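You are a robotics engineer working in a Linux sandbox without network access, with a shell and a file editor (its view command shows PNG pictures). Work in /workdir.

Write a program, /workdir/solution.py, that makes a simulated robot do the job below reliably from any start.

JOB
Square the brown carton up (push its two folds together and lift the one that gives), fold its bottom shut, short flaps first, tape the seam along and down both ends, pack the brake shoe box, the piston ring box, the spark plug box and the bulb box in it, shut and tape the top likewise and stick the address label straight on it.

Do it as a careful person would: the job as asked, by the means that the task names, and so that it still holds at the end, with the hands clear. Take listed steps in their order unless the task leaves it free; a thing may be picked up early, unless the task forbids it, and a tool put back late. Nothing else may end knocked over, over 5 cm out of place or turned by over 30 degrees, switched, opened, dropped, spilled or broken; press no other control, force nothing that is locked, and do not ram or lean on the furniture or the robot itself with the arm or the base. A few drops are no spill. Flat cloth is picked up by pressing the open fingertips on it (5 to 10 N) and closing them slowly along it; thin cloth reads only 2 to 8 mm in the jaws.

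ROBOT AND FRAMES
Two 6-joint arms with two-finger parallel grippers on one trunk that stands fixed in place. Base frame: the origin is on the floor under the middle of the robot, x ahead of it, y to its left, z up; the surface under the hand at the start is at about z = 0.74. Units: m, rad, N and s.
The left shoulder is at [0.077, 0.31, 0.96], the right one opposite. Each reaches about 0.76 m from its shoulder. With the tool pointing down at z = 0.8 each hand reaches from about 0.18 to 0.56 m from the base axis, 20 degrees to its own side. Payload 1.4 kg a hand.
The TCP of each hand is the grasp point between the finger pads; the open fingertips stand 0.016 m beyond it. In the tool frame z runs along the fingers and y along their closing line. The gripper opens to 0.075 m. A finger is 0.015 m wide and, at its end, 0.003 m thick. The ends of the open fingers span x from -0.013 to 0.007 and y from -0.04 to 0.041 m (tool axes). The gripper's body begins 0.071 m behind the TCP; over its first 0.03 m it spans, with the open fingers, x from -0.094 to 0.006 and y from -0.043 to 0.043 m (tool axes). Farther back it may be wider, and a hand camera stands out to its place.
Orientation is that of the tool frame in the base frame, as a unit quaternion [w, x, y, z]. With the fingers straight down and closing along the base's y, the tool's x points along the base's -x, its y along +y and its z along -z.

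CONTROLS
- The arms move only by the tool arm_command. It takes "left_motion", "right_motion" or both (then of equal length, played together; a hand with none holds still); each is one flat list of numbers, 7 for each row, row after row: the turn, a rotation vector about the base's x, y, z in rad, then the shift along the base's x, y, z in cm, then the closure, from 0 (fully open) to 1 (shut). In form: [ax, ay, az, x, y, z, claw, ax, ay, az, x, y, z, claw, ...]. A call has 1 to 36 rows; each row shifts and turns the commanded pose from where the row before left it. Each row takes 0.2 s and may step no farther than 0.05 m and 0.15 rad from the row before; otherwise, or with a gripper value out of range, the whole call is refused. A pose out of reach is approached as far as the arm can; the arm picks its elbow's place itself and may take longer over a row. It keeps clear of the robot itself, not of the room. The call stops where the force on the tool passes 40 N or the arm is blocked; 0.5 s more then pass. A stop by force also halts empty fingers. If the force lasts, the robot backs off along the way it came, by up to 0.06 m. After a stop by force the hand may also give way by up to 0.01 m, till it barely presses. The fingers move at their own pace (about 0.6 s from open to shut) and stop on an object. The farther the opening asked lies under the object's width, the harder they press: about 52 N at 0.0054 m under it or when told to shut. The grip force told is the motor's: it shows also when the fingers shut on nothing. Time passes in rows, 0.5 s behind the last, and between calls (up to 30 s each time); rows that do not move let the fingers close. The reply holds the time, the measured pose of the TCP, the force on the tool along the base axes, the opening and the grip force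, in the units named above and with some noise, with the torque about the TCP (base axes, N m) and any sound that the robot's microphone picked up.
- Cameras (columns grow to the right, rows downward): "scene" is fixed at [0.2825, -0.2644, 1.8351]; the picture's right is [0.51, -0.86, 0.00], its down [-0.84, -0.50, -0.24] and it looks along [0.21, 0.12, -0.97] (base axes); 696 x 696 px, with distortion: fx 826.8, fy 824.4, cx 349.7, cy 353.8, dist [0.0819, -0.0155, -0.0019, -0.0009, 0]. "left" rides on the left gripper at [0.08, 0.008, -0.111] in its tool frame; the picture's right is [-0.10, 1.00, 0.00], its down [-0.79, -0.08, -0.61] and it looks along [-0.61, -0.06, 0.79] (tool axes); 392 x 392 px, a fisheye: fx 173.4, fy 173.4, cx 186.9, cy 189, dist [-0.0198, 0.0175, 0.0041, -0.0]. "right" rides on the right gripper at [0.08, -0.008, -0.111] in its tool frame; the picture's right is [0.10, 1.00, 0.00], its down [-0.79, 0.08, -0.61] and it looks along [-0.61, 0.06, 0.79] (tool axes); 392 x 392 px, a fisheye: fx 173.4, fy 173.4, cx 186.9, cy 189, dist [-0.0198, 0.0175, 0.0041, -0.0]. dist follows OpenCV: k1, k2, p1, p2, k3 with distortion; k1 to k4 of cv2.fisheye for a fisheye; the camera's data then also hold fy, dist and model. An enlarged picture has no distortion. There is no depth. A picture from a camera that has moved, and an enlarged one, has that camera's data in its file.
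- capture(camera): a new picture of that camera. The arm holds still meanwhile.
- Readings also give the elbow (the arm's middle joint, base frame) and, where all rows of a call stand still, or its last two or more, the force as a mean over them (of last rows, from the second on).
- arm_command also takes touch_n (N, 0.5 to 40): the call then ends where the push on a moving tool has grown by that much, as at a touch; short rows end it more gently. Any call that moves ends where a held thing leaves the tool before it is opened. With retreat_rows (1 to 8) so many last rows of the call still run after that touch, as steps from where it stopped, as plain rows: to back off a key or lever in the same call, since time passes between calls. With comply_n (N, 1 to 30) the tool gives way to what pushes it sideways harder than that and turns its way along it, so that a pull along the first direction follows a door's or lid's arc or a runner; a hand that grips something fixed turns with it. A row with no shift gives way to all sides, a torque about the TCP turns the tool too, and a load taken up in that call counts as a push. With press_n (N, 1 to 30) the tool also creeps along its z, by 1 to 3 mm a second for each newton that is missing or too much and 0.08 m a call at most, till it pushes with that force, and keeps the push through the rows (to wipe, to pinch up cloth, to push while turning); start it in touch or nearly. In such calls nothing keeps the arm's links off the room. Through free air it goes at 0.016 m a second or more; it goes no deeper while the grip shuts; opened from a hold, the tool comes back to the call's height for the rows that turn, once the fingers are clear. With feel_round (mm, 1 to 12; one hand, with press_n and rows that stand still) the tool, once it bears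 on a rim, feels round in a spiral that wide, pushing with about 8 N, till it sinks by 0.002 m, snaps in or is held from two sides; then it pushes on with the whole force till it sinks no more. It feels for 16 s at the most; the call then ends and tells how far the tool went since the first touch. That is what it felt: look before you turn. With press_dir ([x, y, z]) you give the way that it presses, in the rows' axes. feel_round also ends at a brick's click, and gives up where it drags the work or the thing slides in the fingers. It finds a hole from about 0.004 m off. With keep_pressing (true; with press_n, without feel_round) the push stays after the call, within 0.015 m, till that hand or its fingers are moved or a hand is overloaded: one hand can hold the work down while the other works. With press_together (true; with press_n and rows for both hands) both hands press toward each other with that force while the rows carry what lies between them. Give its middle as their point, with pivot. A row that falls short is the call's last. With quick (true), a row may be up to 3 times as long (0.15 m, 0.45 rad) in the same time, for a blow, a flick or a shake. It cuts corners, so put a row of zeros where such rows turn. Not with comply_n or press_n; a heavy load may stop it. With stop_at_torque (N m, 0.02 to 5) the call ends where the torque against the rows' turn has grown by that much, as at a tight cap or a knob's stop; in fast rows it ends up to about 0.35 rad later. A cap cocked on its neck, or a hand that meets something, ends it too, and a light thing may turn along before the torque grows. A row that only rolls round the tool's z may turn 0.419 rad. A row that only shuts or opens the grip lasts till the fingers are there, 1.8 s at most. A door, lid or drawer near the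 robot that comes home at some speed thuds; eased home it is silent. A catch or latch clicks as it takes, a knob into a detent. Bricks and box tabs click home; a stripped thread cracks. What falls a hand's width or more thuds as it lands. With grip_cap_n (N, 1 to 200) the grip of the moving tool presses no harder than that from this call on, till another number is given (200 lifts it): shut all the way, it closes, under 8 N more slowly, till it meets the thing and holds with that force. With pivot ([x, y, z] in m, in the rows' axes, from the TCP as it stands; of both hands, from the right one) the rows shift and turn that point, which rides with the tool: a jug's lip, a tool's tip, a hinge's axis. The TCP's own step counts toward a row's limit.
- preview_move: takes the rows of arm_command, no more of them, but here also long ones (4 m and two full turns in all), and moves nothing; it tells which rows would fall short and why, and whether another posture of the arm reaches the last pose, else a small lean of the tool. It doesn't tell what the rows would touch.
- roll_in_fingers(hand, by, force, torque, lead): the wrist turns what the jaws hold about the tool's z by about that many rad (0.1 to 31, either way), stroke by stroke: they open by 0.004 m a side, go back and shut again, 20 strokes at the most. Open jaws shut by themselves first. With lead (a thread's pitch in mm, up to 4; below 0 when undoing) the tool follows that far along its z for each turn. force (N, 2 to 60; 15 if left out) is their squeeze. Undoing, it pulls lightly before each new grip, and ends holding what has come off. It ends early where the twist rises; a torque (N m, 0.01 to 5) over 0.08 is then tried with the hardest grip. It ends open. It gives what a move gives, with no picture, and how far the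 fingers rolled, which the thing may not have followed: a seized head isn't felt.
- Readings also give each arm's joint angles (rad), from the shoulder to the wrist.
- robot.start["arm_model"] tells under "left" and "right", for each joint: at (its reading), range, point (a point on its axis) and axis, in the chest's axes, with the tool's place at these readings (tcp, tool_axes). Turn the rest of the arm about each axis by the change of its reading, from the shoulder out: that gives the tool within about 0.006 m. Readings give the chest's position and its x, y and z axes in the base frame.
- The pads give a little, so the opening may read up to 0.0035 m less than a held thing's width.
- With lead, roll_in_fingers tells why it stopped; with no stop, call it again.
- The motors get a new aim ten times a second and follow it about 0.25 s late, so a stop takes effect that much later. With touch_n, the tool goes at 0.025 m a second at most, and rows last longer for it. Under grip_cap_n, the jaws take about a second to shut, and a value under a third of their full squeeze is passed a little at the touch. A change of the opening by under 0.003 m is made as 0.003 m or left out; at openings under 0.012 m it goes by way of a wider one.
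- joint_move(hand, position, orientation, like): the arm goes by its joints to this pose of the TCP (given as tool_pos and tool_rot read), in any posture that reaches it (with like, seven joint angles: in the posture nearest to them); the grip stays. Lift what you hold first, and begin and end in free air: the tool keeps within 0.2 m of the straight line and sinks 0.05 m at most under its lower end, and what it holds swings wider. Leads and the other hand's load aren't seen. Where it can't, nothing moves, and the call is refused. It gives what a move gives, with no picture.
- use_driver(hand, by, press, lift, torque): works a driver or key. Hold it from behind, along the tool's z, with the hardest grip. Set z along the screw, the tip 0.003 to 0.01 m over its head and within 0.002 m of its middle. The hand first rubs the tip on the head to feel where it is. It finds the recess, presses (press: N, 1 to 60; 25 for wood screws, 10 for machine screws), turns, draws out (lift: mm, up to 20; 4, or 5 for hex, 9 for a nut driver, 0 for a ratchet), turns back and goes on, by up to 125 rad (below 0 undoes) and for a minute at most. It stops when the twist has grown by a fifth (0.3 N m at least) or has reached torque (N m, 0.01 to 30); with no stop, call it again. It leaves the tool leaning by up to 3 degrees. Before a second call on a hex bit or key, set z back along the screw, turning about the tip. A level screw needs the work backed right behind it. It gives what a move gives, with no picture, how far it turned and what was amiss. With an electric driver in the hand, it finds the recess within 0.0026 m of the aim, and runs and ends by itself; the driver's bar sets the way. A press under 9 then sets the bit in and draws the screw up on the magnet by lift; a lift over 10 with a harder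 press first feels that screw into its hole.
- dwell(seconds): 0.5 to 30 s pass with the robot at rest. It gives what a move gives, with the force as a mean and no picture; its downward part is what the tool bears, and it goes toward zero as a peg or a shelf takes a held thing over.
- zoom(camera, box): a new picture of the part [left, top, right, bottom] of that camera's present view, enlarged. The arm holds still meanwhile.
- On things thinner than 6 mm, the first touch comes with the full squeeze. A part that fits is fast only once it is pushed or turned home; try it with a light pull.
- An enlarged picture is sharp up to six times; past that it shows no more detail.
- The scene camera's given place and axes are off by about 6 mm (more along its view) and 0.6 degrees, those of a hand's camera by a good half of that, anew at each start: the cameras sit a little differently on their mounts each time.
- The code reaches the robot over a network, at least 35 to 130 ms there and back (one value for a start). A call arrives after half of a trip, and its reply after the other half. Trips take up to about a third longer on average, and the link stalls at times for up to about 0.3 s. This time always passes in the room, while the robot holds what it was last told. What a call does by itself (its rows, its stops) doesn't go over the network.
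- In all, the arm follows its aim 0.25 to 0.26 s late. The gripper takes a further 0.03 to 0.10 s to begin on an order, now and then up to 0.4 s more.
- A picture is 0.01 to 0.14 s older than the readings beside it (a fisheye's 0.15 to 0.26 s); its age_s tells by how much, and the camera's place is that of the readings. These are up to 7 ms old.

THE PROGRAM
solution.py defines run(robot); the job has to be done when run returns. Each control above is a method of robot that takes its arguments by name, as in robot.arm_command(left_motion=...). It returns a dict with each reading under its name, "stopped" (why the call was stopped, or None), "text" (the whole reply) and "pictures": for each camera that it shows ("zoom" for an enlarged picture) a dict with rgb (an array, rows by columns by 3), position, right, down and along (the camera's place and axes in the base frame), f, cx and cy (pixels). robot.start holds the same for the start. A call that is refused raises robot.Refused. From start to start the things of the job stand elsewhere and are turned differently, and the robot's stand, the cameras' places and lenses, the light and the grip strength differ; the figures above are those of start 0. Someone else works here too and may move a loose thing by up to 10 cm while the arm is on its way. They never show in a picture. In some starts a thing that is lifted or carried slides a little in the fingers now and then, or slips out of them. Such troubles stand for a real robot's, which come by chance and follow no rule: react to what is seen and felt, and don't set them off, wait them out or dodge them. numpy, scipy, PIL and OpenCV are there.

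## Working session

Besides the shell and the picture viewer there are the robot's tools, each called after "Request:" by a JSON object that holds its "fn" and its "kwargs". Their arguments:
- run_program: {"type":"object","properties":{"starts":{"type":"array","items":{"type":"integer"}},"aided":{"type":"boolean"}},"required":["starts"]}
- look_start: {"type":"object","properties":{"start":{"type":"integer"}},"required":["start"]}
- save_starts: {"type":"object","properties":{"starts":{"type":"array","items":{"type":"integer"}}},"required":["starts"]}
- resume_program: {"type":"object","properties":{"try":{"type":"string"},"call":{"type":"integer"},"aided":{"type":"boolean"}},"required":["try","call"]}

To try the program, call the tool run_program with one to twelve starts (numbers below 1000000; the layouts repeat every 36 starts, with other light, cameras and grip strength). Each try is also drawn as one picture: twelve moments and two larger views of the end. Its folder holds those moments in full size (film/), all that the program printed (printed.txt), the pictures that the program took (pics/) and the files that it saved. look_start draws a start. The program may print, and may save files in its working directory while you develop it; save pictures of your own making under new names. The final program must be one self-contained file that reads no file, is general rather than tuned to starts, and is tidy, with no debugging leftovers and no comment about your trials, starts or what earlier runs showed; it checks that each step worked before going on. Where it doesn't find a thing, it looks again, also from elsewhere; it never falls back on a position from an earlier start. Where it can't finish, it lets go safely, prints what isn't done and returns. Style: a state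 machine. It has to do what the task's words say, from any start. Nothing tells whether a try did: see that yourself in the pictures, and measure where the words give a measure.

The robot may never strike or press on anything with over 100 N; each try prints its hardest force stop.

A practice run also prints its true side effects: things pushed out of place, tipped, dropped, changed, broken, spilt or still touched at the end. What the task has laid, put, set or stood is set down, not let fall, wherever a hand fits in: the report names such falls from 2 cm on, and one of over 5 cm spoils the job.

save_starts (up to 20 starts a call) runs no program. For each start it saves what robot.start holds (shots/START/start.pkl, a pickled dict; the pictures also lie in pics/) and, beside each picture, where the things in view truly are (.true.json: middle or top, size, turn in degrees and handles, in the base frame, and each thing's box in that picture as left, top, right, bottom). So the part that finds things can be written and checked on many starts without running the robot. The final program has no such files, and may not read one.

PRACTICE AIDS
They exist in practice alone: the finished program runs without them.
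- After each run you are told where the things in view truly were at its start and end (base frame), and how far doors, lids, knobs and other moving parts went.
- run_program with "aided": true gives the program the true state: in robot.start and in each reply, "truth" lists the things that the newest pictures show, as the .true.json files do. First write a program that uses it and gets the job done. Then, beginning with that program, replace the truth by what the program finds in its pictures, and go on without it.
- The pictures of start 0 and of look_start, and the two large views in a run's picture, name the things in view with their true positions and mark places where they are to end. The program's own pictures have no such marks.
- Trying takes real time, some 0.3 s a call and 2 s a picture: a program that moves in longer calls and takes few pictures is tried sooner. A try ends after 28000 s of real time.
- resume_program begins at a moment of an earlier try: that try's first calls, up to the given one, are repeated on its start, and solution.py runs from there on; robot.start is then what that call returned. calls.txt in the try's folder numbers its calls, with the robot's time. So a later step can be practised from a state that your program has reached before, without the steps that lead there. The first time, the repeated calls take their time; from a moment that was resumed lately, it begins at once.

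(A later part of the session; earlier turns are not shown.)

```bash
cd /workdir && cat dev.py | head -170; ls runs/107_start0
```

```text
from job import *
import pickle,glob,os,sys,io,cv2
np.set_printoptions(precision=3,suppress=True,linewidth=170)
def print(*a):
    with open('out.txt','a') as f: f.write(' '.join(str(x).replace('array','').replace('np.float64','') for x in a)+'\n')
import time; T0=time.time()
def mm(v): return np.round(np.asarray(v)*1000).astype(int)
def project(pic,P):
    d=np.atleast_2d(P)-pic['position']; x=d@pic['right'];y=d@pic['down'];z=d@pic['along']
    m=pic.get('model'); fy=pic.get('fy',pic['f'])
    if m=='fisheye':
        r=np.hypot(x,y)+1e-12; t=np.arctan2(r,z); k=pic['dist']; td=t*(1+k[0]*t**2+k[1]*t**4+k[2]*t**6+k[3]*t**8); a,b=x/r*td,y/r*td
    else:
        a,b=x/z,y/z
        if m=='radial':
            k1,k2,p1,p2,k3=pic['dist']; r2=a*a+b*b; g=1+k1*r2+k2*r2*r2+k3*r2**3
            a,b=a*g+2*p1*a*b+p2*(r2+2*a*a),b*g+p1*(r2+2*b*b)+2*p2*a*b
    return np.column_stack([pic['cx']+pic['f']*a,pic['cy']+fy*b])
def _make(name):
    c=globals()[name]; return c.__new__(c)
class Pk(pickle.Pickler):
    def persistent_id(s,o):
        if type(o).__name__ in ('Aim','Block','Box','Tube','Grasp'): return (type(o).__name__,vars(o))
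class Un(pickle.Unpickler):
    def persistent_load(s,p): o=_make(p[0]); o.__dict__.update(p[1]); return o
def records(f):
    with open(f,'rb') as fh:
        while fh.peek(1): yield Un(fh).load()
class Dev(Arms):
    def __init__(s,robot):
        s.errs=[]; s.T={}; s.n=0; s.cam=robot.start.get('pictures',{}).get('scene'); s.seen=[]; s.quiet=True; s.job=None; s.saved=None; s.eye_saved=None; s.watch=None
        super().__init__(robot); s.n=0
        if s.clock>0:
            best=[]
            for f in sorted(glob.glob('/workdir/runs/*/log2.pkl'),key=lambda f:int(f[14:-9].split('_')[0]))[::-1][:40]:
                for e in records(f):
                    if abs(e['t']-s.clock)<31: best.append((np.abs(np.array(e['q'])-[h.q for h in s.hands]).max()+0.01*abs(e['t']-s.clock),-len(best),f,e))
            d,_,f,e=min(best); print('resumed',f[14:-9],e['n'],e['job']['state'],'dt %.2f d %.3f'%(e['t']-s.clock,d))
            s.T={**e['T'],**s.T}; s.saved=e['job']; s.source=f; s.n=e['n']; s.cam=e['cam']; s.eye_saved=e.get('eye')
            for h,d in zip(s.hands,e.get('flaws',())): h.offsets,h.base,h.stance=d
            for h,d in zip(s.hands,e['h']): h.sent,h.sense,h.trim,h.load,h.aim,h.carried=d
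    def read(s,r):
        s.n+=1
        if 'clock' in r: s.clock=r['clock']
        if 'left_force' in r: s.last=r
        if r.get('stopped'): print('  #%d'%s.n,r['stopped'][:60],s.F(s.left).round(),s.F(s.right).round())
        for p in r.get('pictures',{}).values(): s.picture=p
        for t in r.get('truth',[]): s.T[t['name'].replace('brown carton ','')]=t
        s.seen=[t['name'].replace('brown carton ','') for t in r.get('truth',[])]
        extra=[l for l in r.get('text','').split('\n') if 'sound' in l or 'heard' in l or 'thud' in l or 'out of reach' in l]
        extra=[l for l in extra if 'rip' not in l]
        if extra: print('  #%d'%s.n,*extra)
        return super().read(r)
    def log(s):
        with open('log2.pkl','ab') as f:
            Pk(f).dump(dict(t=s.clock,n=s.n,F=[s.F(h) for h in s.hands],w=[h.width for h in s.hands],T=s.T,seen=s.seen,job={k:(v[0].name,*v[1:]) if k=='held' and v else v for k,v in vars(s.job).items() if k not in ('arms','eye','left','right','hands','view')},flaws=[(h.offsets,h.base,h.stance) for h in s.hands],q=[h.q for h in s.hands],cam=s.cam and {k:v for k,v in s.cam.items() if k!='rgb'},
                eye=s.job.eye.memory(),h=[(h.sent,h.sense,h.trim,h.load,h.aim,h.carried) for h in s.hands]))
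    def play(s,commands,**o):
        for h,c in commands.items():
            q=np.array([x[0] for x in c]); ov=np.maximum(JOINT_LOW-q,q-JOINT_HIGH).max(0)
            if ov.max()>0.03: print('  #%d !limit'%(s.n+1),h.name,np.round(np.degrees(np.maximum(ov,0))))
        try: super().play(commands,**o)
        finally:
            s.log()
            if not s.quiet: s.show(*commands)
    def F(s,h): return np.array(s.last[h.name+'_force'])
    def show(s,*hs):
        print('#%d'%s.n,*['%s%s e%s F%s%s'%(h.name[0],mm(h.point(h.aim.at)),mm(h.point(h.aim.at)-h.aim.point),np.round(s.F(h)).astype(int),' w%.1f'%(h.width*1000) if 0.0005<h.width<0.074 else '') for h in hs],s.watch(s) if s.watch else '')
    def snap(s,cam='scene'):
        p=s.read(s.robot.capture(camera=cam))['pictures'][cam]
        if cam=='scene': s.cam=p
        s.log(); return p
    def wait(s,t): s.read(s.robot.dwell(seconds=t)); s.log()
    def look(s,P,half=0.2,cam='scene'):
        if cam=='scene':
            if s.cam is None: s.snap()
            c=s.cam
        else:
            h=getattr(s,cam); R=h.R; sg=h.side
            c=dict(position=h.point(vec(.08,.008*sg,-.111)),right=R@[-.1*sg,1,0],down=R@[-.79,-.08*sg,-.61],along=R@[-.61,-.06*sg,.79],f=173.4,cx=190,cy=190,model='fisheye',dist=[0,0,0,0])
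        u,v=project(c,P)[0]; W=696 if cam=='scene' else 392
        a=min(W/2,half*c['f']/norm(np.array(P)-c['position'])); u=np.clip(u,a,W-a); v=np.clip(v,a,W-a)
        r=s.read(s.robot.zoom(camera=cam,box=[int(u-a),int(v-a),int(u+a),int(v+a)]))['pictures']['zoom']; s.log(); return r
def cpose(b):
    """middle of the front wall, carton axes (u,t,n), opening angle"""
    th=[b.T[n]['now'] if n!='back wall' else 180-b.T[n]['now'] for n in ('left wall','right wall','back wall') if n in b.seen] or [b.T['left wall']['now']]
    t=th[0]; e=vec(cos(t),0,sin(t)); m=vec(-sin(t),0,cos(t)); A=vec(-.12,0,.00175); B=A+.24*X
    M={'brown carton':('centre',0*X),'left wall':('centre',A+.085*e+.00175*m),'right wall':('centre',B+.085*e-.00175*m),'back wall':('centre',A+.17*e+.12*X+.00175*Z)}
    for s,nm in ((-1,'bottom'),(1,'top')):
        M['front %s flap'%nm]=('pivot',s*.0507*Y); M['back %s flap'%nm]=('pivot',M['back wall'][1]+s*.0507*Y)
        for k in ('left','right'): M['%s %s flap'%(k,nm)]=('pivot',M[k+' wall'][1]+s*.0468*Y)
    ns=[n for n in M if n in b.seen]
    if len(ns)<3: ns=[n for n in M if n in b.T]
    P=np.array([M[n][1] for n in ns]); Q=np.array([b.T[n][M[n][0]] for n in ns])
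    R=Rotation.align_vectors(Q-Q.mean(0),P-P.mean(0))[0].as_matrix()
    return Q.mean(0)-R@P.mean(0),R,t
def cmid(b):
    O,R,t=cpose(b); return O+R@vec(.085*cos(t),0,.00175+.085*sin(t)),R
def cs(b):
    O,R,t=cpose(b); return ' '.join(['C',str(mm(cmid(b)[0])),'y%.0f p%.0f'%(bearing(R[:,0])+90,np.degrees(np.arccos(np.clip(-R[2,1],-1,1))))+(' r%.0f'%np.degrees(np.arcsin(R[2,0])) if abs(R[2,0])>0.03 else '')+(' th%.0f'%t if abs(t-89)>3 else ''),' '.join('%s=%d%s'%(''.join(w[0] for w in n.split()[:2]),t['now'],'' if n in b.seen else '?') for n,t in sorted(b.T.items()) if 'flap' in n and abs(t['now'])>2.5 and not (b.job.strokes>0 and 'bottom' in n and t['now']>87))])
def true_carton(b,guess=None):
    O,R,t=cpose(b); c=cmid(b)[0]
    if abs(R[2,1])<0.7:
        f=R[:,1]*np.sign(R[0,1]); return Tube(O if R[2,2]>0 and t<80 or t>100 else c-(0.085*cos(t)*R[:,0]*np.sign(R[2,2])),bearing(f),t if t>2.5 else 0,b.job.strokes>0)
    up='bottom' if R[2,1]<0 else 'top'; n=R[:,2]; want=heading(guess.yaw if guess else 0); sg=np.sign(n@want)
    yaw=bearing(n*sg); yaw=yaw if guess is None else guess.yaw+wrap(yaw-guess.yaw)
    B=Box(c,yaw,UPSIDE_DOWN if up=='bottom' else UPRIGHT)
    lr=('left','right') if R[:,0]@B.a<0 else ('right','left'); nf=('front','back') if sg>0 else ('back','front')
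    for k,nm in zip(SIDES,lr+nf): B.angle[k]=b.T['%s %s flap'%(nm,up)]['now']
    return B
def true_block(t): return Block(t['centre'],t['size'],rot(Z,t['yaw']))
def true_label(b):
    t=b.T['address label']; return Block(t['centre'],LABEL,rot(Z,t['yaw']+90))
class DevEye(Eye):
    def __init__(s,b):
        if b.saved: b.robot.start['pictures']={'scene':b.cam or next(records(b.source.replace('log2','looks')))['pic']}
        super().__init__(b); b.cam={k:v for k,v in b.robot.start['pictures']['scene'].items() if k!='rgb'}
    def memory(s): return dict(mounts=s.mounts,edges=s.edges)
    def keep(s,what,view,**k):
        b=s.arms
        with open('looks.pkl','ab') as f: Pk(f).dump(dict(what=what,n=b.n,pic=view.pic,hand=view.taken[1] and view.taken[1].name,state=b.job.state,T=b.T,seen=b.seen,mounts=s.mounts,edges=s.edges,
            flaws=[(h.offsets,h.base,h.stance) for h in b.hands],q=[h.q for h in b.hands],w=[h.width for h in b.hands],carried=[h.carried for h in b.hands],**k))
    def label_near(s,view,label):
        r=super().label_near(view,label); t=s.arms.T.get('address label')
        print(' #%d label'%s.arms.n,r and mm(r.centre),r and t and 'e%s %.0f'%(mm(r.centre-t['centre']),wrap(place_of(r)[2]-t['yaw']-90,180))); return r
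    def view(s,hand=None,around=None):
        v=super().view(hand,around); v.pic=dict(s.arms.picture); v.pic['rgb']=cv2.imencode('.png',v.pic['rgb'])[1]; s.keep('view',v); s.arms.log(); return v
    def calibrate(s,views,things):
        super().calibrate(views,things); x,res=s.report; s.off=np.r_[np.mean([p[:2]-s.arms.T[k]['centre'][:2] for k,p in zip(things,x[42:].reshape(-1,3)) if k in s.arms.T] or [(0,0)],0),0]
        print('  cal',list(things)[-2:],len(things),'n%d worst %.1f'%(len(res),max(np.median(abs(r)) for r in res)),'off',mm(s.off[:2]),'edges',mm(s.edges))
    def carton(s,view,*g):
        c=super().carton(view,*g); b=s.arms
        with open('fits.pkl','ab') as f: Pk(f).dump(dict(n=b.n,guesses=g,found=c))
        t=''
        if c and 'left wall' in b.T:
            r=true_carton(b,c); t='e%s %.0f %s'%(mm(c.c-r.c)[:2],c.yaw-r.yaw,cs(b))
        print(' #%d'%b.n,c and '%s%s y%.0f %s'%(type(c).__name__[0],mm(c.c[:2]),c.yaw,'%.0f'%c.angle if isinstance(c,Tube) else '/'.join('%.0f'%a for a in c.angle.values())),'q%.1f %.1f'%s.quality,t); return c
    def gun(s,view):
        g=super().gun(view); t=s.arms.T.get('red tape gun')
        if view.taken[1]: print(' #%d gun'%s.arms.n,g and mm(g.centre[:2]),g and t and 'e%s %.0f'%(mm(g.centre-t['centre'])[:2],wrap(place_of(g)[2]-t['yaw'])))
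        return g
class DevJob(Job):
    def __getattribute__(s,name):
        if name!='state' and name==object.__getattribute__(s,'__dict__').get('state'):
            b=s.arms; print('==',name,'#%d'%b.n,'t%.0f'%b.clock,'r%.0f'%((time.time()-T0)/60)); b.quiet=name not in s.loud; b.watch=cs if 'left wall' in b.T else None; b.log()
            if name==s.until and s.strokes>=s.after or s.setbacks>s.most: raise StopIteration
        return object.__getattribute__(s,name)
def start(robot,eye=None):
    b=Dev(robot); j=b.job=DevJob(b,DevEye(b))
    if b.saved:
        vars(j).update(b.saved)
        if j.__dict__.get('held'): j.held=(getattr(b,j.held[0]),*j.held[1:])
    if b.eye_saved: vars(j.eye).update(b.eye_saved)
    return b,j
def steps(b,j,until=None,loud=(),after=0,most=9):
    import traceback
    j.until,j.loud,j.after,j.most=until,loud,after,most
    try: j.run(); b.log(); print('== end #%d t%.0f'%(b.n,b.clock))
    except StopIteration: pass
    except Exception: print('#%d'%b.n,traceback.format_exc()[-700:])
def gun_true(b):
    g=b.T['red tape gun']; G=b.right.R@TAPE_GRIP.T
    a=unit(G@[-.093,-.018,0]); t=unit(np.array(g['handles'][0])-g['centre']); G=turned(np.cross(a,t))@G
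    return np.array(g['centre']),G
def gs(b):
    B=true_carton(b,b.job.carton); c,G=gun_true(b); p=c+G@ROLLER-B.c-CARD*Z
    return 'roller %s lean %.0f side %.0f %.0f'%(mm([p@B.a,p@B.f,p[2]]),48-np.degrees(np.arctan2(-G[2,0],-G[:,0]@B.a)),np.degrees(np.arcsin(G[2,2])),np.degrees(np.arcsin(G[:,2]@B.a)))+('' if 'red tape gun' in b.seen else '(old)')
def first_state(): pass
calls.txt
film
film.png
fits.pkl
log2.pkl
looks.pkl
out.txt
pics
printed.txt
solution.py
```

View /workdir/runs/107_start0/film.png

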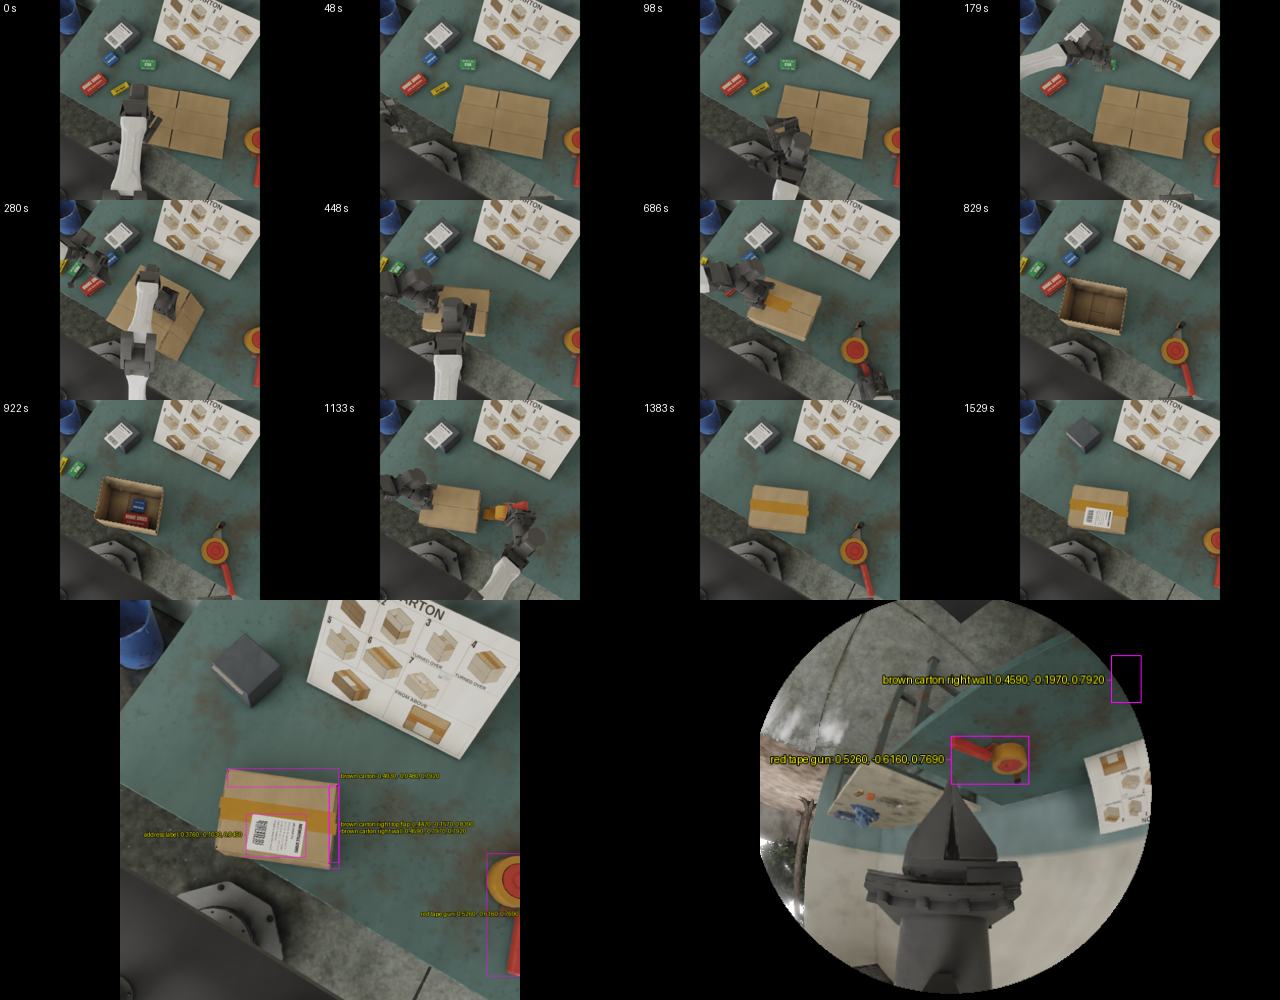

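```bash
cd /workdir && cat runs/107_start6/out.txt | cut -c1-220 | head -70
```

```text
== calibrate #0 t0 r0
 #3 T[ 378 -297] y18 2 q0.9 1.0 e[-6 13] -0 C [ 410 -391  747] y18 p90 th2 
 #60 T[ 378 -297] y18 2 q0.9 1.0 e[-5 13] -0 C [ 410 -391  747] y18 p90 th2 
  cal ['label', 'carton'] 6 n19 worst 0.7 off [3 2] edges [252 314]
== survey #60 t100 r5
 #61 T[ 386 -310] y18 2 q1.0 1.0 e[2 1] -0 C [ 410 -391  747] y18 p90 th2 
== clear #61 t100 r6
  #144 stopped in row 6 (left hand): the force on the tool passed i [-4.  0.  4.] [ 0.  0. -1.]
clear: a move was cut short: stopped in row 6 (left hand): the force on the tool passed its limit at 42 N (the readings are from after the 
 #158 T[ 384 -308] y18 2 q0.7 1.0 e[0 2] -0 C [ 410 -391  747] y18 p90 th2 
== clear #158 t300 r11
== square #181 t343 r12
 #182 T[ 385 -310] y18 2 q0.6 1.0 e[1 0] -0 C [ 410 -391  747] y18 p90 th2 
 #185 T[ 386 -313] y18 2 q0.9 1.0 e[ 2 -2] -0 C [ 410 -391  747] y18 p90 th2 
 #191 T[ 398 -208] y-4 2 q0.7 1.0 e[ 1 -1] -0 C [ 392 -292  747] y-4 p90 th2 
 #194 T[ 398 -208] y-4 2 q0.7 1.0 e[ 1 -1] -0 C [ 392 -292  747] y-4 p90 th2 
 #220 T[ 437 -228] y8 88 q0.9 1.0 e[1 2] -0 C [ 436 -232  829] y9 p90 
== stand #220 t434 r14
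 #224 T[ 437 -228] y8 88 q0.9 1.0 e[1 2] -0 C [ 436 -232  829] y9 p90 
 #232 B[ 402 -130] y40 -2/2/-2/-2 q0.4 0.8 e[4 1] -0 C [ 397 -131  876] y41 p0 
== short_flaps #232 t470 r15
  #234 !limit right [ 0.  0. 15. 45.  0. 17.]
 #235 B[ 402 -130] y40 -2/2/-2/-2 q0.4 0.8 e[4 1] -0 C [ 397 -131  876] y41 p0 
  #236 !limit right [ 0.  0. 12. 39.  0. 14.]
  #237 !limit right [ 0.  0.  7. 61.  0. 25.]
  #238 !limit right [ 0.  0.  0. 55.  0. 21.]
  #239 !limit right [ 0.  0.  0. 63.  0. 17.]
  #240 !limit right [ 0.  0.  0. 66.  0.  7.]
  #241 !limit right [ 0.  0.  0. 56.  0.  0.]
  #242 !limit right [ 0.  0.  0. 38.  0.  0.]
  #243 !limit right [ 0.  0.  0. 21.  0.  0.]
  #244 !limit right [0. 0. 0. 4. 0. 0.]
  #244 stopped in row 3 (right hand): the force on the tool passed  [ 2. -0. -0.] [-1. -0.  0.]
short_flaps: a move was cut short: stopped in row 3 (right hand): the force on the tool passed its limit at 41 N (the readings are from after the
 #253 None q0.1 0.4 
 #254 None q0.1 0.3 
 #257 B[395 -95] y83 -2/20/-3/-10 q0.7 0.9 e[ 43 -27] 2 C [352 -68 876] y80 p0 th43 bb=-4
== short_flaps #258 t530 r17
  #260 !limit right [ 0.  0. 15. 57.  0. 44.]
 #262 None q0.1 0.3 
  #264 !limit right [ 0.  0.  8. 50.  0. 38.]
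 #266 None q0.1 0.3 
 #267 None q0.1 0.4 
 #270 B[383 -88] y90 -2/18/-8/-9 q0.6 0.9 e[ 31 -19] 10 C [352 -68 876] y80 p0 th43 bb=-4
  #273 !limit right [ 0.  0. 15. 58.  0. 47.]
 #275 None q0.2 0.4 
  #277 !limit right [ 0.  0.  8. 51.  0. 40.]
 #279 None q0.1 0.3 
 #280 None q0.1 0.4 
 #283 B[392 -94] y84 -2/20/-14/-9 q0.7 0.9 e[ 40 -25] 4 C [352 -68 876] y80 p0 th43 bb=-4
  #286 !limit right [ 0.  0. 15. 57.  0. 44.]
 #288 None q0.1 0.3 
  #290 !limit right [ 0.  0.  5. 47.  0. 36.]
 #292 None q0.1 0.3 
 #293 None q0.1 0.4 
 #296 B[387 -92] y88 -2/20/-21/-9 q0.6 0.9 e[ 35 -23] 8 C [352 -68 876] y80 p0 th43 bb=-4
short_flaps: the carton does not stay in its place
 #306 None q0.0 0.3 
 #307 None q0.1 0.3 
 #310 B[383 -90] y92 -2/20/-20/-9 q0.6 0.9 e[ 31 -21] 12 C [352 -68 876] y80 p0 th43 bb=-4
== short_flaps #311 t684 r19
  #313 !limit right [ 0.  0. 15. 59.  0. 48.]
 #315 None q0.2 0.4 
  #317 !limit right [ 0.  0. 11. 50.  0. 41.]
 #319 None q0.1 0.2 
 #320 None q0.1 0.3 
 #323 B[386 -90] y89 -2/20/-24/-9 q0.6 0.9 e[ 34 -22] 9 C [352 -68 876] y80 p0 th43 bb=-4
  #326 !limit right [ 0.  0. 15. 58.  0. 46.]
 #328 None q0.2 0.4 
  #330 !limit right [ 0.  0. 11. 49.  0. 39.]
```

View /workdir/runs/107_start6/film.png

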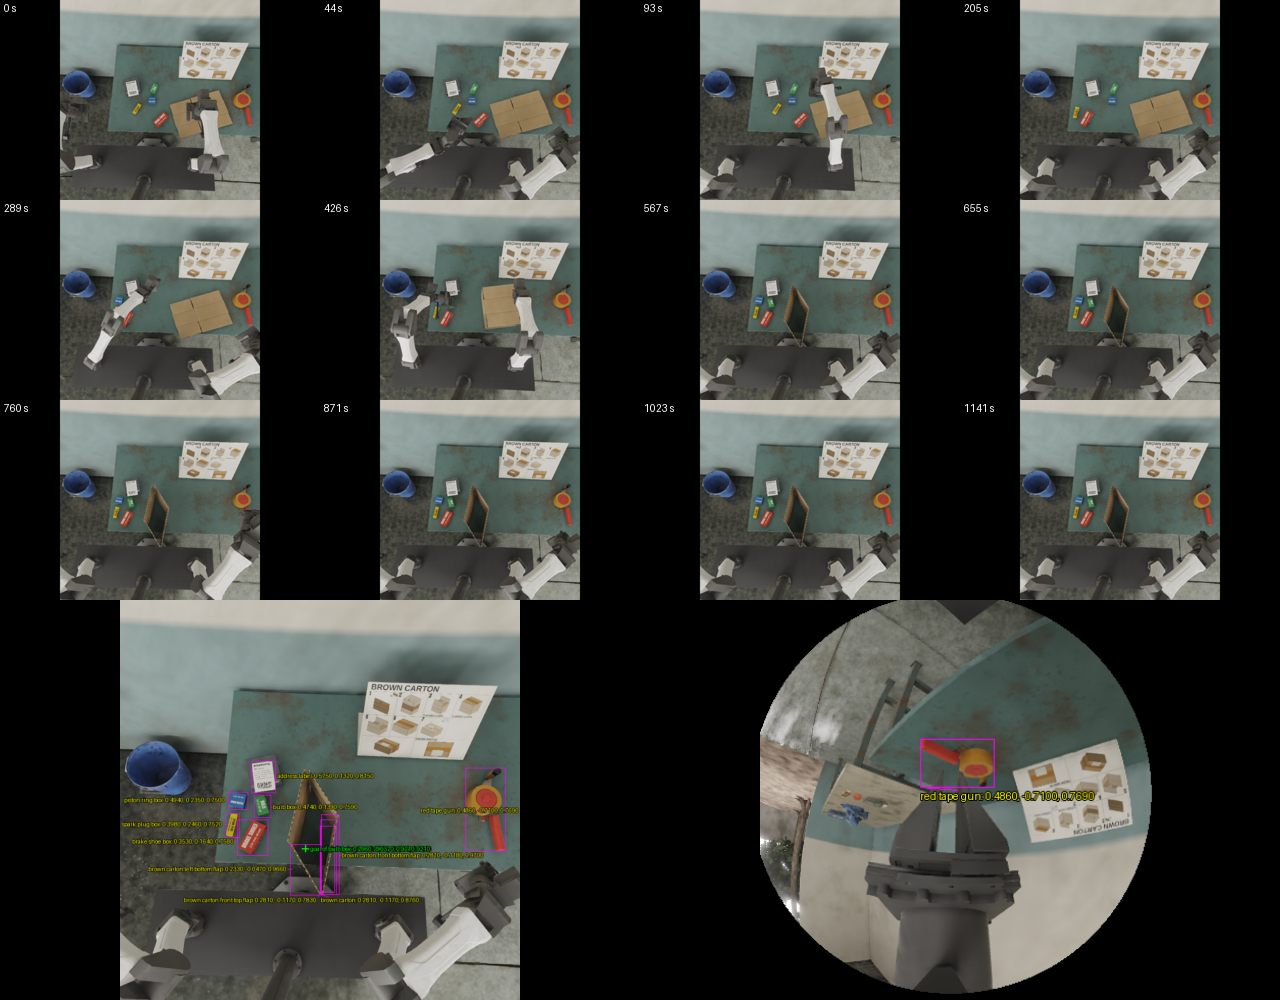

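```bash
cd /workdir && cat lg.py; python3 lg.py 107 6 220 233 l | cut -c1-200; echo; python3 lg.py 107 6 138 146 l bulb| cut -c1-200; for s in 0 1 2 9 11 14 15 17 18 21 23; do grep -A3 "== stand" runs/107_start$s/out.txt | grep " B\[" | cut -c1-100; done
```

```text
"""lg.py RUN START first last [hands] [thing]"""
import sys; sys.path.insert(0,'/workdir/tmp')
from off import *
run,st,a,b=sys.argv[1],int(sys.argv[2]),int(sys.argv[3]),int(sys.argv[4]); hs=sys.argv[5] if len(sys.argv)>5 else 'lr'; done=set()
for l in logs(run,st):
    if not a<=l['n']<=b or l['n'] in done: continue
    done.add(l['n']); out=[]
    for i,name in enumerate(('left','right')):
        if name[0] not in hs: continue
        h=Hand(name); h.offsets,h.base,h.stance=l['flaws'][i]; h.q=l['q'][i]; aim=l['h'][i][4]
        out.append('%s%s e%s p%s%s'%(name[0],mm(h.point(aim.at)),mm(h.point(aim.at)-aim.point),np.round(aim.push).astype(int) if norm(aim.push) else '',' F%s w%.0f'%(np.round(l['F'][i]).astype(int),1000*l['w'][i]) if 'F' in l else ''))
    class B: T=l['T']; seen=l['seen']; job=type('J',(),{'strokes':l['job']['strokes']})
    if len(sys.argv)>6: t=[t for n,t in B.T.items() if sys.argv[6] in n][0]; x='%s %.0f t%s'%(mm(t['centre']),t['yaw'],t.get('tilt'))
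    else: x=cs(B) if 'left wall' in B.T else ''
    print(('#%d '%l['n']+' '.join(out)+' '+x).replace('  ',' ').replace('  ',' ').replace('[ ','['))
#220 l[221 499 1005] e[1 -1 5] p F[2 1 2] w0 C [436 -232 829] y9 p90 
#221 l[221 499 1005] e[1 -1 5] p F[2 2 2] w0 C [436 -232 829] y9 p90 
#223 l[254 -224 900] e[0 0 -15] p F[1 -1 1] w40 C [436 -232 829] y9 p90 
#224 l[254 -224 900] e[0 0 -15] p F[1 -1 1] w40 C [436 -232 829] y9 p90 
#225 l[313 -216 909] e[0 -1 -6] p F[-1 4 2] w40 C [436 -232 829] y9 p90 
#226 l[315 -226 929] e[2 -10 14] p F[-2 0 3] w3 C [435 -237 829] y8 p90 th85 bb=-7
#227 l[473 -61 1023] e[22 0 26] p F[-1 4 3] w3 C [428 -127 889] y17 p10 r2 th97 bb=5
#228 l[461 -61 1000] e[9 0 3] p F[-1 1 0] w30 C [411 -134 880] y34 p2 
#229 l[440 -25 1045] e[3 -5 4] p F[4 -3 2] w30 C [397 -131 876] y41 p0 
#230 l[223 500 1005] e[3 0 5] p F[2 2 2] w30 C [412 -144 869] y41 p11 r6 
#231 l[221 500 1004] e[1 0 4] p F[3 2 3] w30 C [397 -131 876] y41 p0 
#232 l[221 500 1004] e[1 0 4] p F[3 2 3] w30 C [397 -131 876] y41 p0 
#233 l[301 -12 1021] e[2 -3 -6] p F[-1 3 -3] w60 C [397 -131 876] y41 p0 

#138 l[598 -29 760] e[-1 2 -1] p F[1 0 2] w68 [594 -31 759] 157 t0
#139 l[600 -30 761] e[0 2 0] p F[1 1 2] w68 [594 -31 759] 157 t0
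#140 l[599 -30 758] e[-1 2 -4] p F[1 1 3] w39 [594 -32 759] 157 t0
#141 l[602 -30 828] e[2 1 -3] p F[-1 1 -2] w39 [595 -32 828] 157 t1
#142 l[488 140 831] e[5 -2 9] p F[-1 -3 6] w39 [482 134 832] -163 t3
#143 l[509 137 828] e[26 -5 55] p F[-10 0 21] w39 [503 132 832] -158 t11
#144 l[528 142 820] e[0 0 0] p F[-4 0 4] w39 [507 131 833] -158 t10
#145 l[528 142 820] e[0 0 0] p F[-2 0 2] w39 [507 130 833] -158 t10
#146 l[526 143 871] e[-2 1 -9] p F[0 0 -3] w39 [504 131 883] -158 t9
 #157 B[397 -97] y15 0/-3/2/0 q0.4 0.9 e[-3  5] 0 C [ 400 -102  876] y14 p0 th83 
 #205 B[ 376 -119] y16 2/0/4/0 q0.7 0.9 e[-3 -4] 1 C [ 379 -115  876] y15 p0 
 #182 B[ 403 -110] y15 0/0/8/-3 q0.6 0.9 e[-2 -7] -0 C [ 404 -103  876] y15 p0 
 #147 B[ 375 -123] y16 0/0/0/-2 q0.5 0.9 e[-8  0] -0 C [ 383 -123  876] y16 p0 
 #172 B[ 375 -125] y14 -2/2/4/0 q0.8 0.9 e[-6 -6] -0 C [ 380 -118  876] y15 p0 
 #181 B[ 391 -112] y16 8/0/2/0 q0.5 0.9 e[-12   0] -0 C [ 403 -112  876] y16 p0 
 #195 B[ 379 -127] y16 -2/2/0/2 q0.8 0.9 e[ 2 -8] 0 C [ 378 -119  876] y15 p0 
 #189 B[ 377 -111] y15 3/-2/2/0 q0.6 0.9 e[-16   6] -0 C [ 393 -117  876] y15 p0 
 #155 B[ 419 -109] y17 0/2/2/-2 q0.6 0.9 e[ 5 10] 0 C [ 414 -119  876] y17 p0 
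 #171 B[ 379 -123] y15 3/-4/0/4 q0.5 0.9 e[-27  26] -8 C [ 406 -149  869] y21 p19 r6 th93 
 #295 B[ 379 -142] y20 -2/2/-2/0 q0.7 0.9 e[-5 -4] -0 C [ 384 -138  876] y20 p0 
```

```bash
cd /workdir && sed -n '/== tape/,$p' runs/107_start9/out.txt | cut -c1-200 | head -50; echo ------; sed -n '/== long_flaps/,$p' runs/107_start15/out.txt | cut -c1-180 | head -120
```

```text
== tape #188 t450 r14
 #189 B[ 366 -120] y19 90/90/90/90 q0.9 0.9 e[-7  2] -1 C [ 373 -122  876] y20 p0 bb=90 fb=90 ft=4 lb=90 rb=90
 #193 gun [ 498 -530] e[-3 -1] -1
 #209 gun [ 399 -484] e[-9 -3] -0
  rips 4 early 0.001 roller [-172   14   -1] lean -59 side -2 3
  rips 6 early -0.004 roller [28 22 48] lean -39 side -4 2
  #238 heard: snap
 #250 B[ 369 -123] y20 90/90/90/90 q0.8 1.0 e[-7 -1] -0 C [ 376 -123  876] y20 p0 bb=90 fb=90 lb=90? rb=90
== turn #250 t566 r18
 #253 B[ 368 -122] y20 90/90/90/90 q0.7 0.9 e[-8  0] -0 C [ 376 -122  876] y20 p0 
 #260 B[ 404 -112] y-54 90/90/90/90 q0.9 1.0 e[-7  1] -1 C [ 412 -112  876] y-53 p0 
 #263 B[ 405 -111] y-54 90/90/90/90 q0.8 1.0 e[-7  1] -1 C [ 412 -113  876] y-53 p0 
 #270 B[ 411 -108] y-67 90/90/90/90 q0.9 1.0 e[-8  1] -1 C [ 419 -109  876] y-67 p0 
 #273 B[ 411 -108] y-67 90/90/90/90 q0.8 1.0 e[-8  1] -0 C [ 419 -109  876] y-67 p0 
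 #280 B[ 401 -112] y-152 90/90/90/90 q0.9 1.0 e[-8  1] -0 C [ 409 -113  876] y208 p0 
 #283 B[ 401 -111] y-152 90/90/90/90 q0.9 1.0 e[-8  1] -1 C [ 408 -113  876] y209 p0 
 #290 B[ 408 -112] y-173 90/90/90/90 q0.9 1.0 e[-8  1] -1 C [ 415 -112  876] y188 p0 
== tape #290 t689 r20
 #292 B[ 408 -111] y7 90/90/90/90 q1.0 1.0 e[-8  1] -1 C [ 415 -112  876] y188 p0 
 #294 B[ 408 -111] y7 90/90/90/90 q0.9 1.0 e[-8  1] -1 C [ 415 -112  876] y188 p0 
 #300 gun [ 406 -483] e[-8  0] 1
  #306 stopped in row 1 (right hand): the held thing left the tool; [0. 1. 4.] [ 0. -1.  0.]
  #306 heard: thud
tape: a move was cut short: stopped in row 1 (right hand): the held thing left the tool; the commanded pose is now the measured one
 #315 B[ 412 -111] y7 90/90/90/90 q0.9 1.0 e[-8  1] -0 C [ 419 -112  876] y187 p0 
== tape #315 t743 r22
 #317 B[ 412 -111] y7 90/90/90/90 q0.9 1.0 e[-8  1] -1 C [ 419 -112  876] y187 p0 
 #319 B[ 412 -111] y7 90/90/90/90 q0.9 1.0 e[-8  1] -1 C [ 420 -112  876] y187 p0 
 #323 gun [ 477 -522] e[-25  -4] -5
tape: the tape gun is out of reach
 #332 B[ 414 -111] y7 90/90/90/90 q0.9 1.0 e[-8  1] -0 C [ 422 -111  876] y187 p0 
== tape #332 t774 r23
 #334 B[ 414 -110] y7 90/90/90/90 q1.0 1.0 e[-8  1] -1 C [ 422 -112  876] y187 p0 
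 #336 B[ 414 -110] y7 90/90/90/90 q0.9 1.0 e[-8  1] -1 C [ 422 -112  876] y187 p0 
tape: the tape gun is out of reach
 #345 B[ 417 -110] y7 90/90/90/90 q0.9 1.0 e[-8  1] -0 C [ 425 -111  876] y187 p0 
== tape #345 t800 r23
 #347 B[ 417 -110] y7 90/90/90/90 q1.0 1.0 e[-8  1] -1 C [ 425 -111  876] y187 p0 
 #349 B[ 417 -110] y7 90/90/90/90 q0.9 1.0 e[-8  1] -1 C [ 425 -111  876] y187 p0 
tape: the tape gun is out of reach
 #358 B[ 420 -110] y7 90/90/90/90 q0.9 1.0 e[-8  1] -0 C [ 428 -110  876] y187 p0 
== tape #358 t824 r24
 #360 B[ 420 -109] y6 90/90/90/90 q1.0 1.0 e[-8  1] -1 C [ 428 -110  876] y187 p0 
 #362 B[ 420 -109] y6 90/90/90/90 q0.9 1.0 e[-8  1] -1 C [ 428 -110  876] y187 p0 
tape: the tape gun is out of reach
 #371 B[ 423 -109] y7 90/90/90/90 q0.9 1.0 e[-8  1] -0 C [ 431 -110  876] y187 p0 
== tape #371 t850 r24
------
== long_flaps #212 t459 r15
 #215 B[ 379 -128] y15 66/74/0/2 q0.8 1.0 e[ 2 -7] -0 C [ 378 -121  876] y16 p0 lb=77 rb=73
  #233 stopped in row 2 (left hand): the arm was blocked (hand on s [2. 2. 2.] [-2. -2.  5.]
long_flaps: a move was cut short: stopped in row 2 (left hand): the arm was blocked (hand on something outside); the commanded pose is now the m
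 #242 B[ 372 -128] y24 90/90/90/3 q0.6 0.9 e[ 0 -9] 0 C [ 372 -119  876] y24 p0 bb=3? fb=52 lb=87? rb=87
== long_flaps #242 t527 r17
 #243 B[ 373 -127] y24 87/86/52/3 q0.6 0.9 e[ 0 -8] 0 C [ 372 -119  876] y24 p0 bb=3? fb=52 lb=87? rb=87
 #245 B[ 373 -126] y24 87/86/52/3 q0.6 1.0 e[ 0 -7] 0 C [ 373 -119  876] y24 p0 bb=3 fb=52 lb=87 rb=87
long_flaps: the left hand does not hold both long flaps down
 #271 B[372 -75] y22 90/90/90/90 q0.5 0.9 e[ 3 -9] 0 C [369 -66 876] y21 p0 bb=3? fb=52 lb=88? rb=86
== long_flaps #271 t580 r18
 #272 B[372 -76] y22 94/87/50/4 q0.5 0.9 e[ 3 -9] 1 C [369 -66 876] y21 p0 bb=3? fb=52 lb=88? rb=86
 #274 B[372 -74] y21 94/84/48/4 q0.6 0.9 e[ 3 -8] -0 C [369 -66 876] y21 p0 bb=3 fb=52 lb=88 rb=86
long_flaps: the left hand does not hold both long flaps down
 #300 B[361 -64] y25 90/90/90/90 q0.5 0.9 e[ 3 -8] 0 C [359 -55 876] y25 p0 bb=4? fb=52 lb=88? rb=86
== long_flaps #300 t637 r19
 #301 B[361 -64] y25 93/87/51/4 q0.5 0.9 e[ 2 -9] 1 C [359 -55 876] y25 p0 bb=4? fb=52 lb=88? rb=86
 #303 B[361 -63] y25 93/84/51/4 q0.6 0.9 e[ 2 -7] 0 C [359 -55 876] y25 p0 bb=4 fb=52 lb=88 rb=86
== tape #321 t679 r20
 #322 B[355 -57] y25 90/90/90/90 q0.5 0.9 e[ 5 -5] -2 C [351 -52 876] y27 p0 bb=90 bt=-3 fb=90 ft=8 lb=90 rb=90
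 #326 gun [ 468 -665] e[  6 -10] 0
  #333 stopped in row 5 (right hand): the held thing left the tool; [0. 2. 4.] [ 0. -0.  0.]
tape: a move was cut short: stopped in row 5 (right hand): the held thing left the tool; the commanded pose is now the measured one
 #342 B[375 -79] y26 90/90/90/90 q0.7 0.9 e[ 2 -8] 0 C [373 -72 876] y26 p0 bb=52? fb=53 lb=88? rb=87
== tape #342 t714 r21
== long_flaps #342 t714 r21
 #343 B[376 -79] y26 88/87/51/54 q0.7 1.0 e[ 2 -8] -0 C [373 -72 876] y26 p0 bb=52? fb=53 lb=88? rb=87
 #345 B[375 -78] y26 88/87/51/52 q0.7 1.0 e[ 1 -7] 0 C [374 -71 876] y26 p0 bb=52 fb=53 lb=88 rb=87
== tape #363 t756 r22
 #364 B[390 -77] y24 90/90/90/90 q0.6 0.9 e[ 4 -5] -1 C [386 -71 876] y25 p0 bb=90 fb=90 ft=3 lb=90 rb=90
 #368 gun [ 299 -802] e[  9 -13] 1
 #376 gun [ 285 -802] e[ -5 -13] 0
  rips 3 early 0.002 roller [-171    6   -8] lean -61 side -2 3
  rips 7 early 0.003 roller [24 16 49] lean -40 side -4 2
  #406 heard: snap
 #420 B[391 -80] y25 90/90/90/90 q0.8 1.0 e[ 2 -7] 0 C [389 -73 876] y25 p0 bb=90? fb=90 lb=90? rb=90
== turn #420 t859 r25
 #423 B[390 -79] y26 90/90/90/90 q0.8 0.9 e[ 1 -7] 0 C [389 -72 876] y25 p0 
 #430 B[ 409 -112] y-61 90/90/90/90 q0.8 1.0 e[ 1 -6] -0 C [ 408 -106  876] y-61 p0 
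  #432 right hand out of reach, approached as far as the arm can: row 15 (row 15: the arm would meet the other arm; short by 0.008 m and 0.0 rad)
 #434 B[ 409 -112] y-61 90/90/90/90 q0.6 0.9 e[ 1 -6] -0 C [ 408 -106  876] y-61 p0 
 #441 B[ 389 -126] y-136 90/90/90/90 q0.8 1.0 e[ 1 -7] 0 C [ 388 -120  876] y224 p0 
 #444 B[ 389 -127] y-135 90/90/90/90 q0.9 1.0 e[ 1 -7] 0 C [ 388 -120  876] y224 p0 
 #451 B[ 414 -111] y-171 90/90/90/90 q0.9 1.0 e[ 0 -7] -0 C [ 414 -104  876] y189 p0 
== tape #451 t951 r28
 #453 B[ 414 -111] y9 90/90/90/90 q0.9 1.0 e[ 0 -7] -0 C [ 414 -104  876] y189 p0 
 #455 B[ 414 -111] y9 90/90/90/90 q0.9 1.0 e[ 0 -7] -0 C [ 414 -104  876] y189 p0 
 #461 gun [ 401 -481] e[ -2 -13] -0
  rips 3 early 0.002 roller [-171   12   -6] lean -61 side -0 2
  rips 7 early -0.001 roller [28 14 47] lean -40 side -2 1
  #492 heard: snap
 #504 B[ 415 -112] y9 90/90/90/90 q0.8 1.0 e[ 0 -7] -0 C [ 415 -105  876] y189 p0 
== tip #504 t1046 r31
 #508 B[ 415 -112] y9 90/90/90/90 q0.8 1.0 e[ 0 -7] -0 C [ 415 -104  876] y189 p0 
  #513 !limit right [0. 0. 0. 3. 0. 0.]
 #516 T[ 486 -101] y12 90 q0.8 1.0 e[ 1 -6] -0 C [485 -94 829] y192 p90 
== right_up #516 t1084 r32
 #520 T[ 486 -101] y12 90 q0.8 1.0 e[ 1 -6] -0 C [485 -94 829] y192 p90 
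 #528 B[383 -75] y20 2/0/3/0 q0.7 0.9 e[-1 -5] 0 C [383 -69 792] y199 p180 
== pack #528 t1116 r32
 #529 B[382 -75] y20 2/0/3/0 q0.7 0.9 e[-1 -6] 0 C [383 -69 792] y199 p180 
  #540 stopped in row 6 (left hand): the arm was blocked (hand on s [-1.  0.  5.] [-0.  0. -0.]
pack: a move was cut short: stopped in row 6 (left hand): the arm was blocked (hand on something outside); the commanded pose is now the m
 #549 B[382 -75] y20 2/0/3/0 q0.7 0.9 e[-1 -6] 0 C [383 -69 792] y199 p180 
== pack #549 t1145 r33
 #550 B[382 -75] y20 2/0/3/0 q0.7 0.9 e[-1 -6] 0 C [383 -69 792] y199 p180 
  #565 stopped in row 2 (left hand): the arm was blocked (hand on s [0. 1. 1.] [ 0. -1.  0.]
pack: a move was cut short: stopped in row 2 (left hand): the arm was blocked (hand on something outside); the commanded pose is now the m
 #574 B[382 -75] y20 2/0/3/0 q0.7 0.9 e[-1 -6] 0 C [383 -69 792] y199 p180 
== pack #574 t1177 r34
 #575 B[382 -75] y20 2/0/3/0 q0.7 0.9 e[-1 -6] 0 C [383 -69 792] y199 p180 
  #586 stopped in row 6 (left hand): the force on the tool passed i [-1.  0.  6.] [-0.  0. -0.]
pack: a move was cut short: stopped in row 6 (left hand): the force on the tool passed its limit at 43 N (the readings are from after the 
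 #595 B[382 -75] y20 2/0/3/0 q0.7 0.9 e[-1 -6] 0 C [383 -69 792] y199 p180 
== pack #595 t1205 r35
 #596 B[382 -75] y20 2/0/3/0 q0.7 0.9 e[-1 -6] 0 C [383 -69 792] y199 p180 
  #611 stopped in row 2 (left hand): the force on the tool passed i [-2.  0.  2.] [ 0. -1. -1.]
pack: a move was cut short: stopped in row 2 (left hand): the force on the tool passed its limit at 44 N (the readings are from after the 
 #620 B[382 -75] y20 2/0/3/0 q0.7 0.9 e[-1 -6] 0 C [383 -69 792] y199 p180 
== pack #620 t1237 r36
 #621 B[382 -75] y20 2/0/3/0 q0.7 0.9 e[-1 -6] 0 C [383 -69 792] y199 p180 
  #632 stopped in row 6 (left hand): the force on the tool passed i [-0.  1.  5.] [ 0. -0.  1.]
pack: a move was cut short: stopped in row 6 (left hand): the force on the tool passed its limit at 43 N (the readings are from after the 
 #641 B[382 -75] y20 2/0/3/0 q0.7 0.9 e[-1 -6] 0 C [383 -69 792] y199 p180 
== pack #641 t1264 r36
```

```bash
cd /workdir && python3 lg.py 107 15 529 566 l brake | cut -c1-160; echo; python3 lg.py 107 1 468 480 l | cut -c1-160; sed -n '/== pack/,/== short/p' runs/107_start1/out.txt | cut -c1-150; sed -n '/== pack/,/== short/p' runs/107_start2/out.txt | cut -c1-150
```

```text
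#529 l[222 497 1001] e[2 -3 1] p F[2 2 2] w30 [544 302 758] -6 t0
#530 l[222 497 1001] e[2 -3 1] p F[2 2 2] w30 [544 302 758] -6 t0
#531 l[544 300 832] e[0 3 14] p F[-9 2 7] w75 [544 302 758] -6 t0
#532 l[545 300 832] e[0 3 14] p F[-8 2 4] w75 [544 302 758] -6 t0
#533 l[547 298 831] e[2 2 13] p F[-8 3 10] w75 [544 302 758] -6 t0
#534 l[547 298 831] e[2 2 13] p F[-9 3 10] w75 [544 302 758] -6 t0
#535 l[546 299 830] e[2 2 12] p F[-4 5 18] w74 [544 302 758] -6 t0
#536 l[546 299 830] e[2 2 12] p F[-4 3 17] w74 [544 302 758] -6 t0
#537 l[546 298 829] e[2 1 11] p F[-4 5 23] w74 [544 302 758] -6 t0
#538 l[546 298 829] e[2 1 11] p F[-3 5 23] w74 [544 302 758] -6 t0
#539 l[546 298 829] e[2 1 11] p F[-3 5 23] w74 [544 302 758] -6 t0
#540 l[553 299 817] e[0 0 0] p F[-1 0 5] w75 [544 302 758] -6 t0
#541 l[554 299 818] e[0 0 1] p F[-5 1 2] w75 [544 302 758] -6 t0
#542 l[525 300 855] e[-6 -1 -18] p F[1 1 -3] w75 [544 302 758] -6 t0
#544 l[525 300 854] e[-7 -1 -19] p F[0 0 -1] w75 [544 302 758] -6 t0
#545 l[525 300 854] e[-7 -1 -19] p F[0 1 0] w75 [544 302 758] -6 t0
#547 l[220 500 1004] e[0 0 4] p F[1 1 2] w75 [544 302 758] -6 t0
#548 l[218 499 1002] e[-2 -1 2] p F[2 0 1] w75 [544 302 758] -6 t0
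#549 l[218 499 1002] e[-2 -1 2] p F[2 0 1] w75 [544 302 758] -6 t0
#550 l[218 499 1002] e[-2 -1 2] p F[2 0 1] w75 [544 302 758] -6 t0
#551 l[218 499 1002] e[-2 -1 2] p F[2 0 1] w75 [544 302 758] -6 t0
#552 l[545 306 829] e[1 9 11] p F[-7 2 3] w75 [544 302 758] -6 t0
#553 l[545 306 829] e[1 9 11] p F[-7 2 2] w75 [544 302 758] -6 t0
#554 l[546 305 827] e[2 8 9] p F[-2 5 9] w74 [544 302 758] -6 t0
#555 l[546 305 827] e[2 8 9] p F[-2 4 7] w74 [544 302 758] -6 t0
#556 l[547 304 826] e[2 7 8] p F[-5 6 10] w74 [544 302 758] -6 t0
#557 l[547 304 825] e[3 7 7] p F[-4 6 10] w74 [544 302 758] -6 t0
#558 l[547 303 824] e[3 7 6] p F[-5 8 12] w74 [544 302 758] -6 t0
#559 l[548 304 824] e[4 7 5] p F[-5 8 13] w74 [544 302 758] -6 t0
#560 l[548 304 824] e[4 7 5] p F[-5 8 13] w74 [544 302 758] -6 t0
#561 l[567 307 802] e[20 16 39] p F[-4 7 17] w74 [544 302 758] -6 t0
#562 l[568 307 801] e[21 16 38] p F[-6 10 24] w74 [544 302 758] -6 t0
#563 l[566 305 794] e[19 14 31] p F[-6 14 31] w73 [544 302 758] -6 t0
#564 l[566 305 794] e[19 14 31] p F[-7 14 30] w74 [544 302 758] -6 t0
#565 l[577 310 790] e[0 0 0] p F[0 1 1] w75 [544 302 758] -6 t0
#566 l[577 312 791] e[0 1 1] p F[-5 3 1] w75 [544 302 758] -6 t0

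#468 l[479 168 818] e[1 1 2] p F[-6 2 1] w75 C [363 -83 792] y198 p180 
#469 l[479 168 818] e[1 1 2] p F[-6 2 1] w75 C [363 -83 792] y198 p180 
#470 l[476 167 761] e[-2 0 0] p F[1 0 3] w75 C [362 -84 792] y198 p180 
#471 l[476 167 761] e[-2 0 0] p F[1 1 3] w75 C [362 -84 792] y198 p180 
#472 l[477 167 760] e[-2 0 -1] p F[1 1 4] w54 C [362 -84 792] y198 p180 
#473 l[480 166 830] e[2 -1 -1] p F[-1 0 -2] w54 C [361 -84 792] y198 p180 
#474 l[377 -66 990] e[-1 -1 -2] p F[5 -4 1] w54 C [361 -84 792] y198 p180 
#475 l[389 -63 836] e[-13 -6 23] p F[-5 -1 10] w54 C [361 -83 793] y198 p180 bt=-2
#476 l[391 -62 832] e[-11 -5 52] p F[-5 -3 23] w54 C [362 -83 793] y198 p180 bt=-4
#477 l[395 -54 812] e[0 0 0] p F[-1 0 8] w54 C [373 -86 792] y203 p180 rt=-4
#478 l[395 -53 813] e[-1 0 1] p F[-3 3 4] w54 C [373 -86 792] y203 p180 rt=-5
#479 l[387 -41 855] e[-1 -2 -15] p F[-1 0 -3] w54 C [373 -86 792] y203 p180 
== pack #437 t948 r28
 #438 B[378 -74] y20 4/-2/3/0 q0.7 1.0 e[-3 -2] 0 C [381 -73 792] y200 p180 
== pack #460 t988 r29
 #462 B[364 -59] y19 6/-3/3/0 q0.7 0.8 e[-5  1] 0 C [369 -60 792] y199 p180 
  #477 stopped in row 5 (left hand): the arm was blocked (hand on s [-1. -0.  8.] [-0.  0.  0.]
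pack: a move was cut short: stopped in row 5 (left hand): the arm was blocked (hand on something outside); the commanded pose is now the m
 #492 B[368 -89] y23 3/-2/4/0 q0.5 0.8 e[-5 -3] 0 C [373 -87 792] y202 p180 
== pack #492 t1054 r31
 #493 B[368 -89] y23 4/-2/4/0 q0.7 0.8 e[-5 -2] 0 C [373 -87 792] y202 p180 
== pack #518 t1096 r32
 #520 B[370 -76] y25 4/-2/3/-3 q0.7 0.8 e[-5 -1] 0 C [375 -76 792] y205 p180 
  #537 stopped in row 4 (left hand): the force on the tool passed i [-0.  1.  4.] [0. 1. 1.]
pack: a move was cut short: stopped in row 4 (left hand): the force on the tool passed its limit at 40 N (the readings are from after the 
 #551 B[365 -69] y24 4/-2/4/-3 q0.7 0.8 e[-4 -2] 0 C [369 -66 792] y204 p180 
== pack #551 t1154 r34
 #552 B[365 -69] y24 4/-2/4/-3 q0.6 0.8 e[-4 -2] 0 C [369 -66 792] y204 p180 
== pack #571 t1190 r35
 #573 B[358 -59] y22 4/-3/4/-3 q0.7 0.8 e[-6  0] -0 C [364 -59 792] y202 p180 
== pack #592 t1230 r36
== short_flaps #592 t1230 r36
== pack #410 t857 r26
 #411 B[415 -68] y21 2/2/10/2 q0.6 1.0 e[ 2 -6] 1 C [414 -62 792] y200 p180 
== pack #428 t890 r26
 #430 B[395 -61] y20 0/0/16/-4 q0.4 0.8 e[-7 -9] -0 C [402 -51 792] y200 p180 
  #450 stopped in row 5 (left hand): the arm was blocked (hand on s [-1.  1.  6.] [-0. -0. -0.]
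pack: a move was cut short: stopped in row 5 (left hand): the arm was blocked (hand on something outside); the commanded pose is now the m
 #465 B[399 -74] y15 2/0/14/-4 q0.4 0.8 e[-7 -8] -0 C [406 -66 792] y195 p180 
== pack #465 t964 r29
 #466 B[399 -74] y15 3/0/14/-4 q0.4 0.8 e[-7 -7] -0 C [406 -66 792] y195 p180 
== pack #486 t1003 r30
 #488 B[400 -66] y18 0/2/15/-4 q0.5 0.8 e[-7 -8] -0 C [407 -57 792] y198 p180 
== pack #509 t1045 r31
 #511 B[398 -63] y17 0/2/16/-6 q0.5 0.8 e[-7 -8] -0 C [405 -55 792] y198 p180 
== pack #536 t1090 r32
== short_flaps #536 t1090 r32
```

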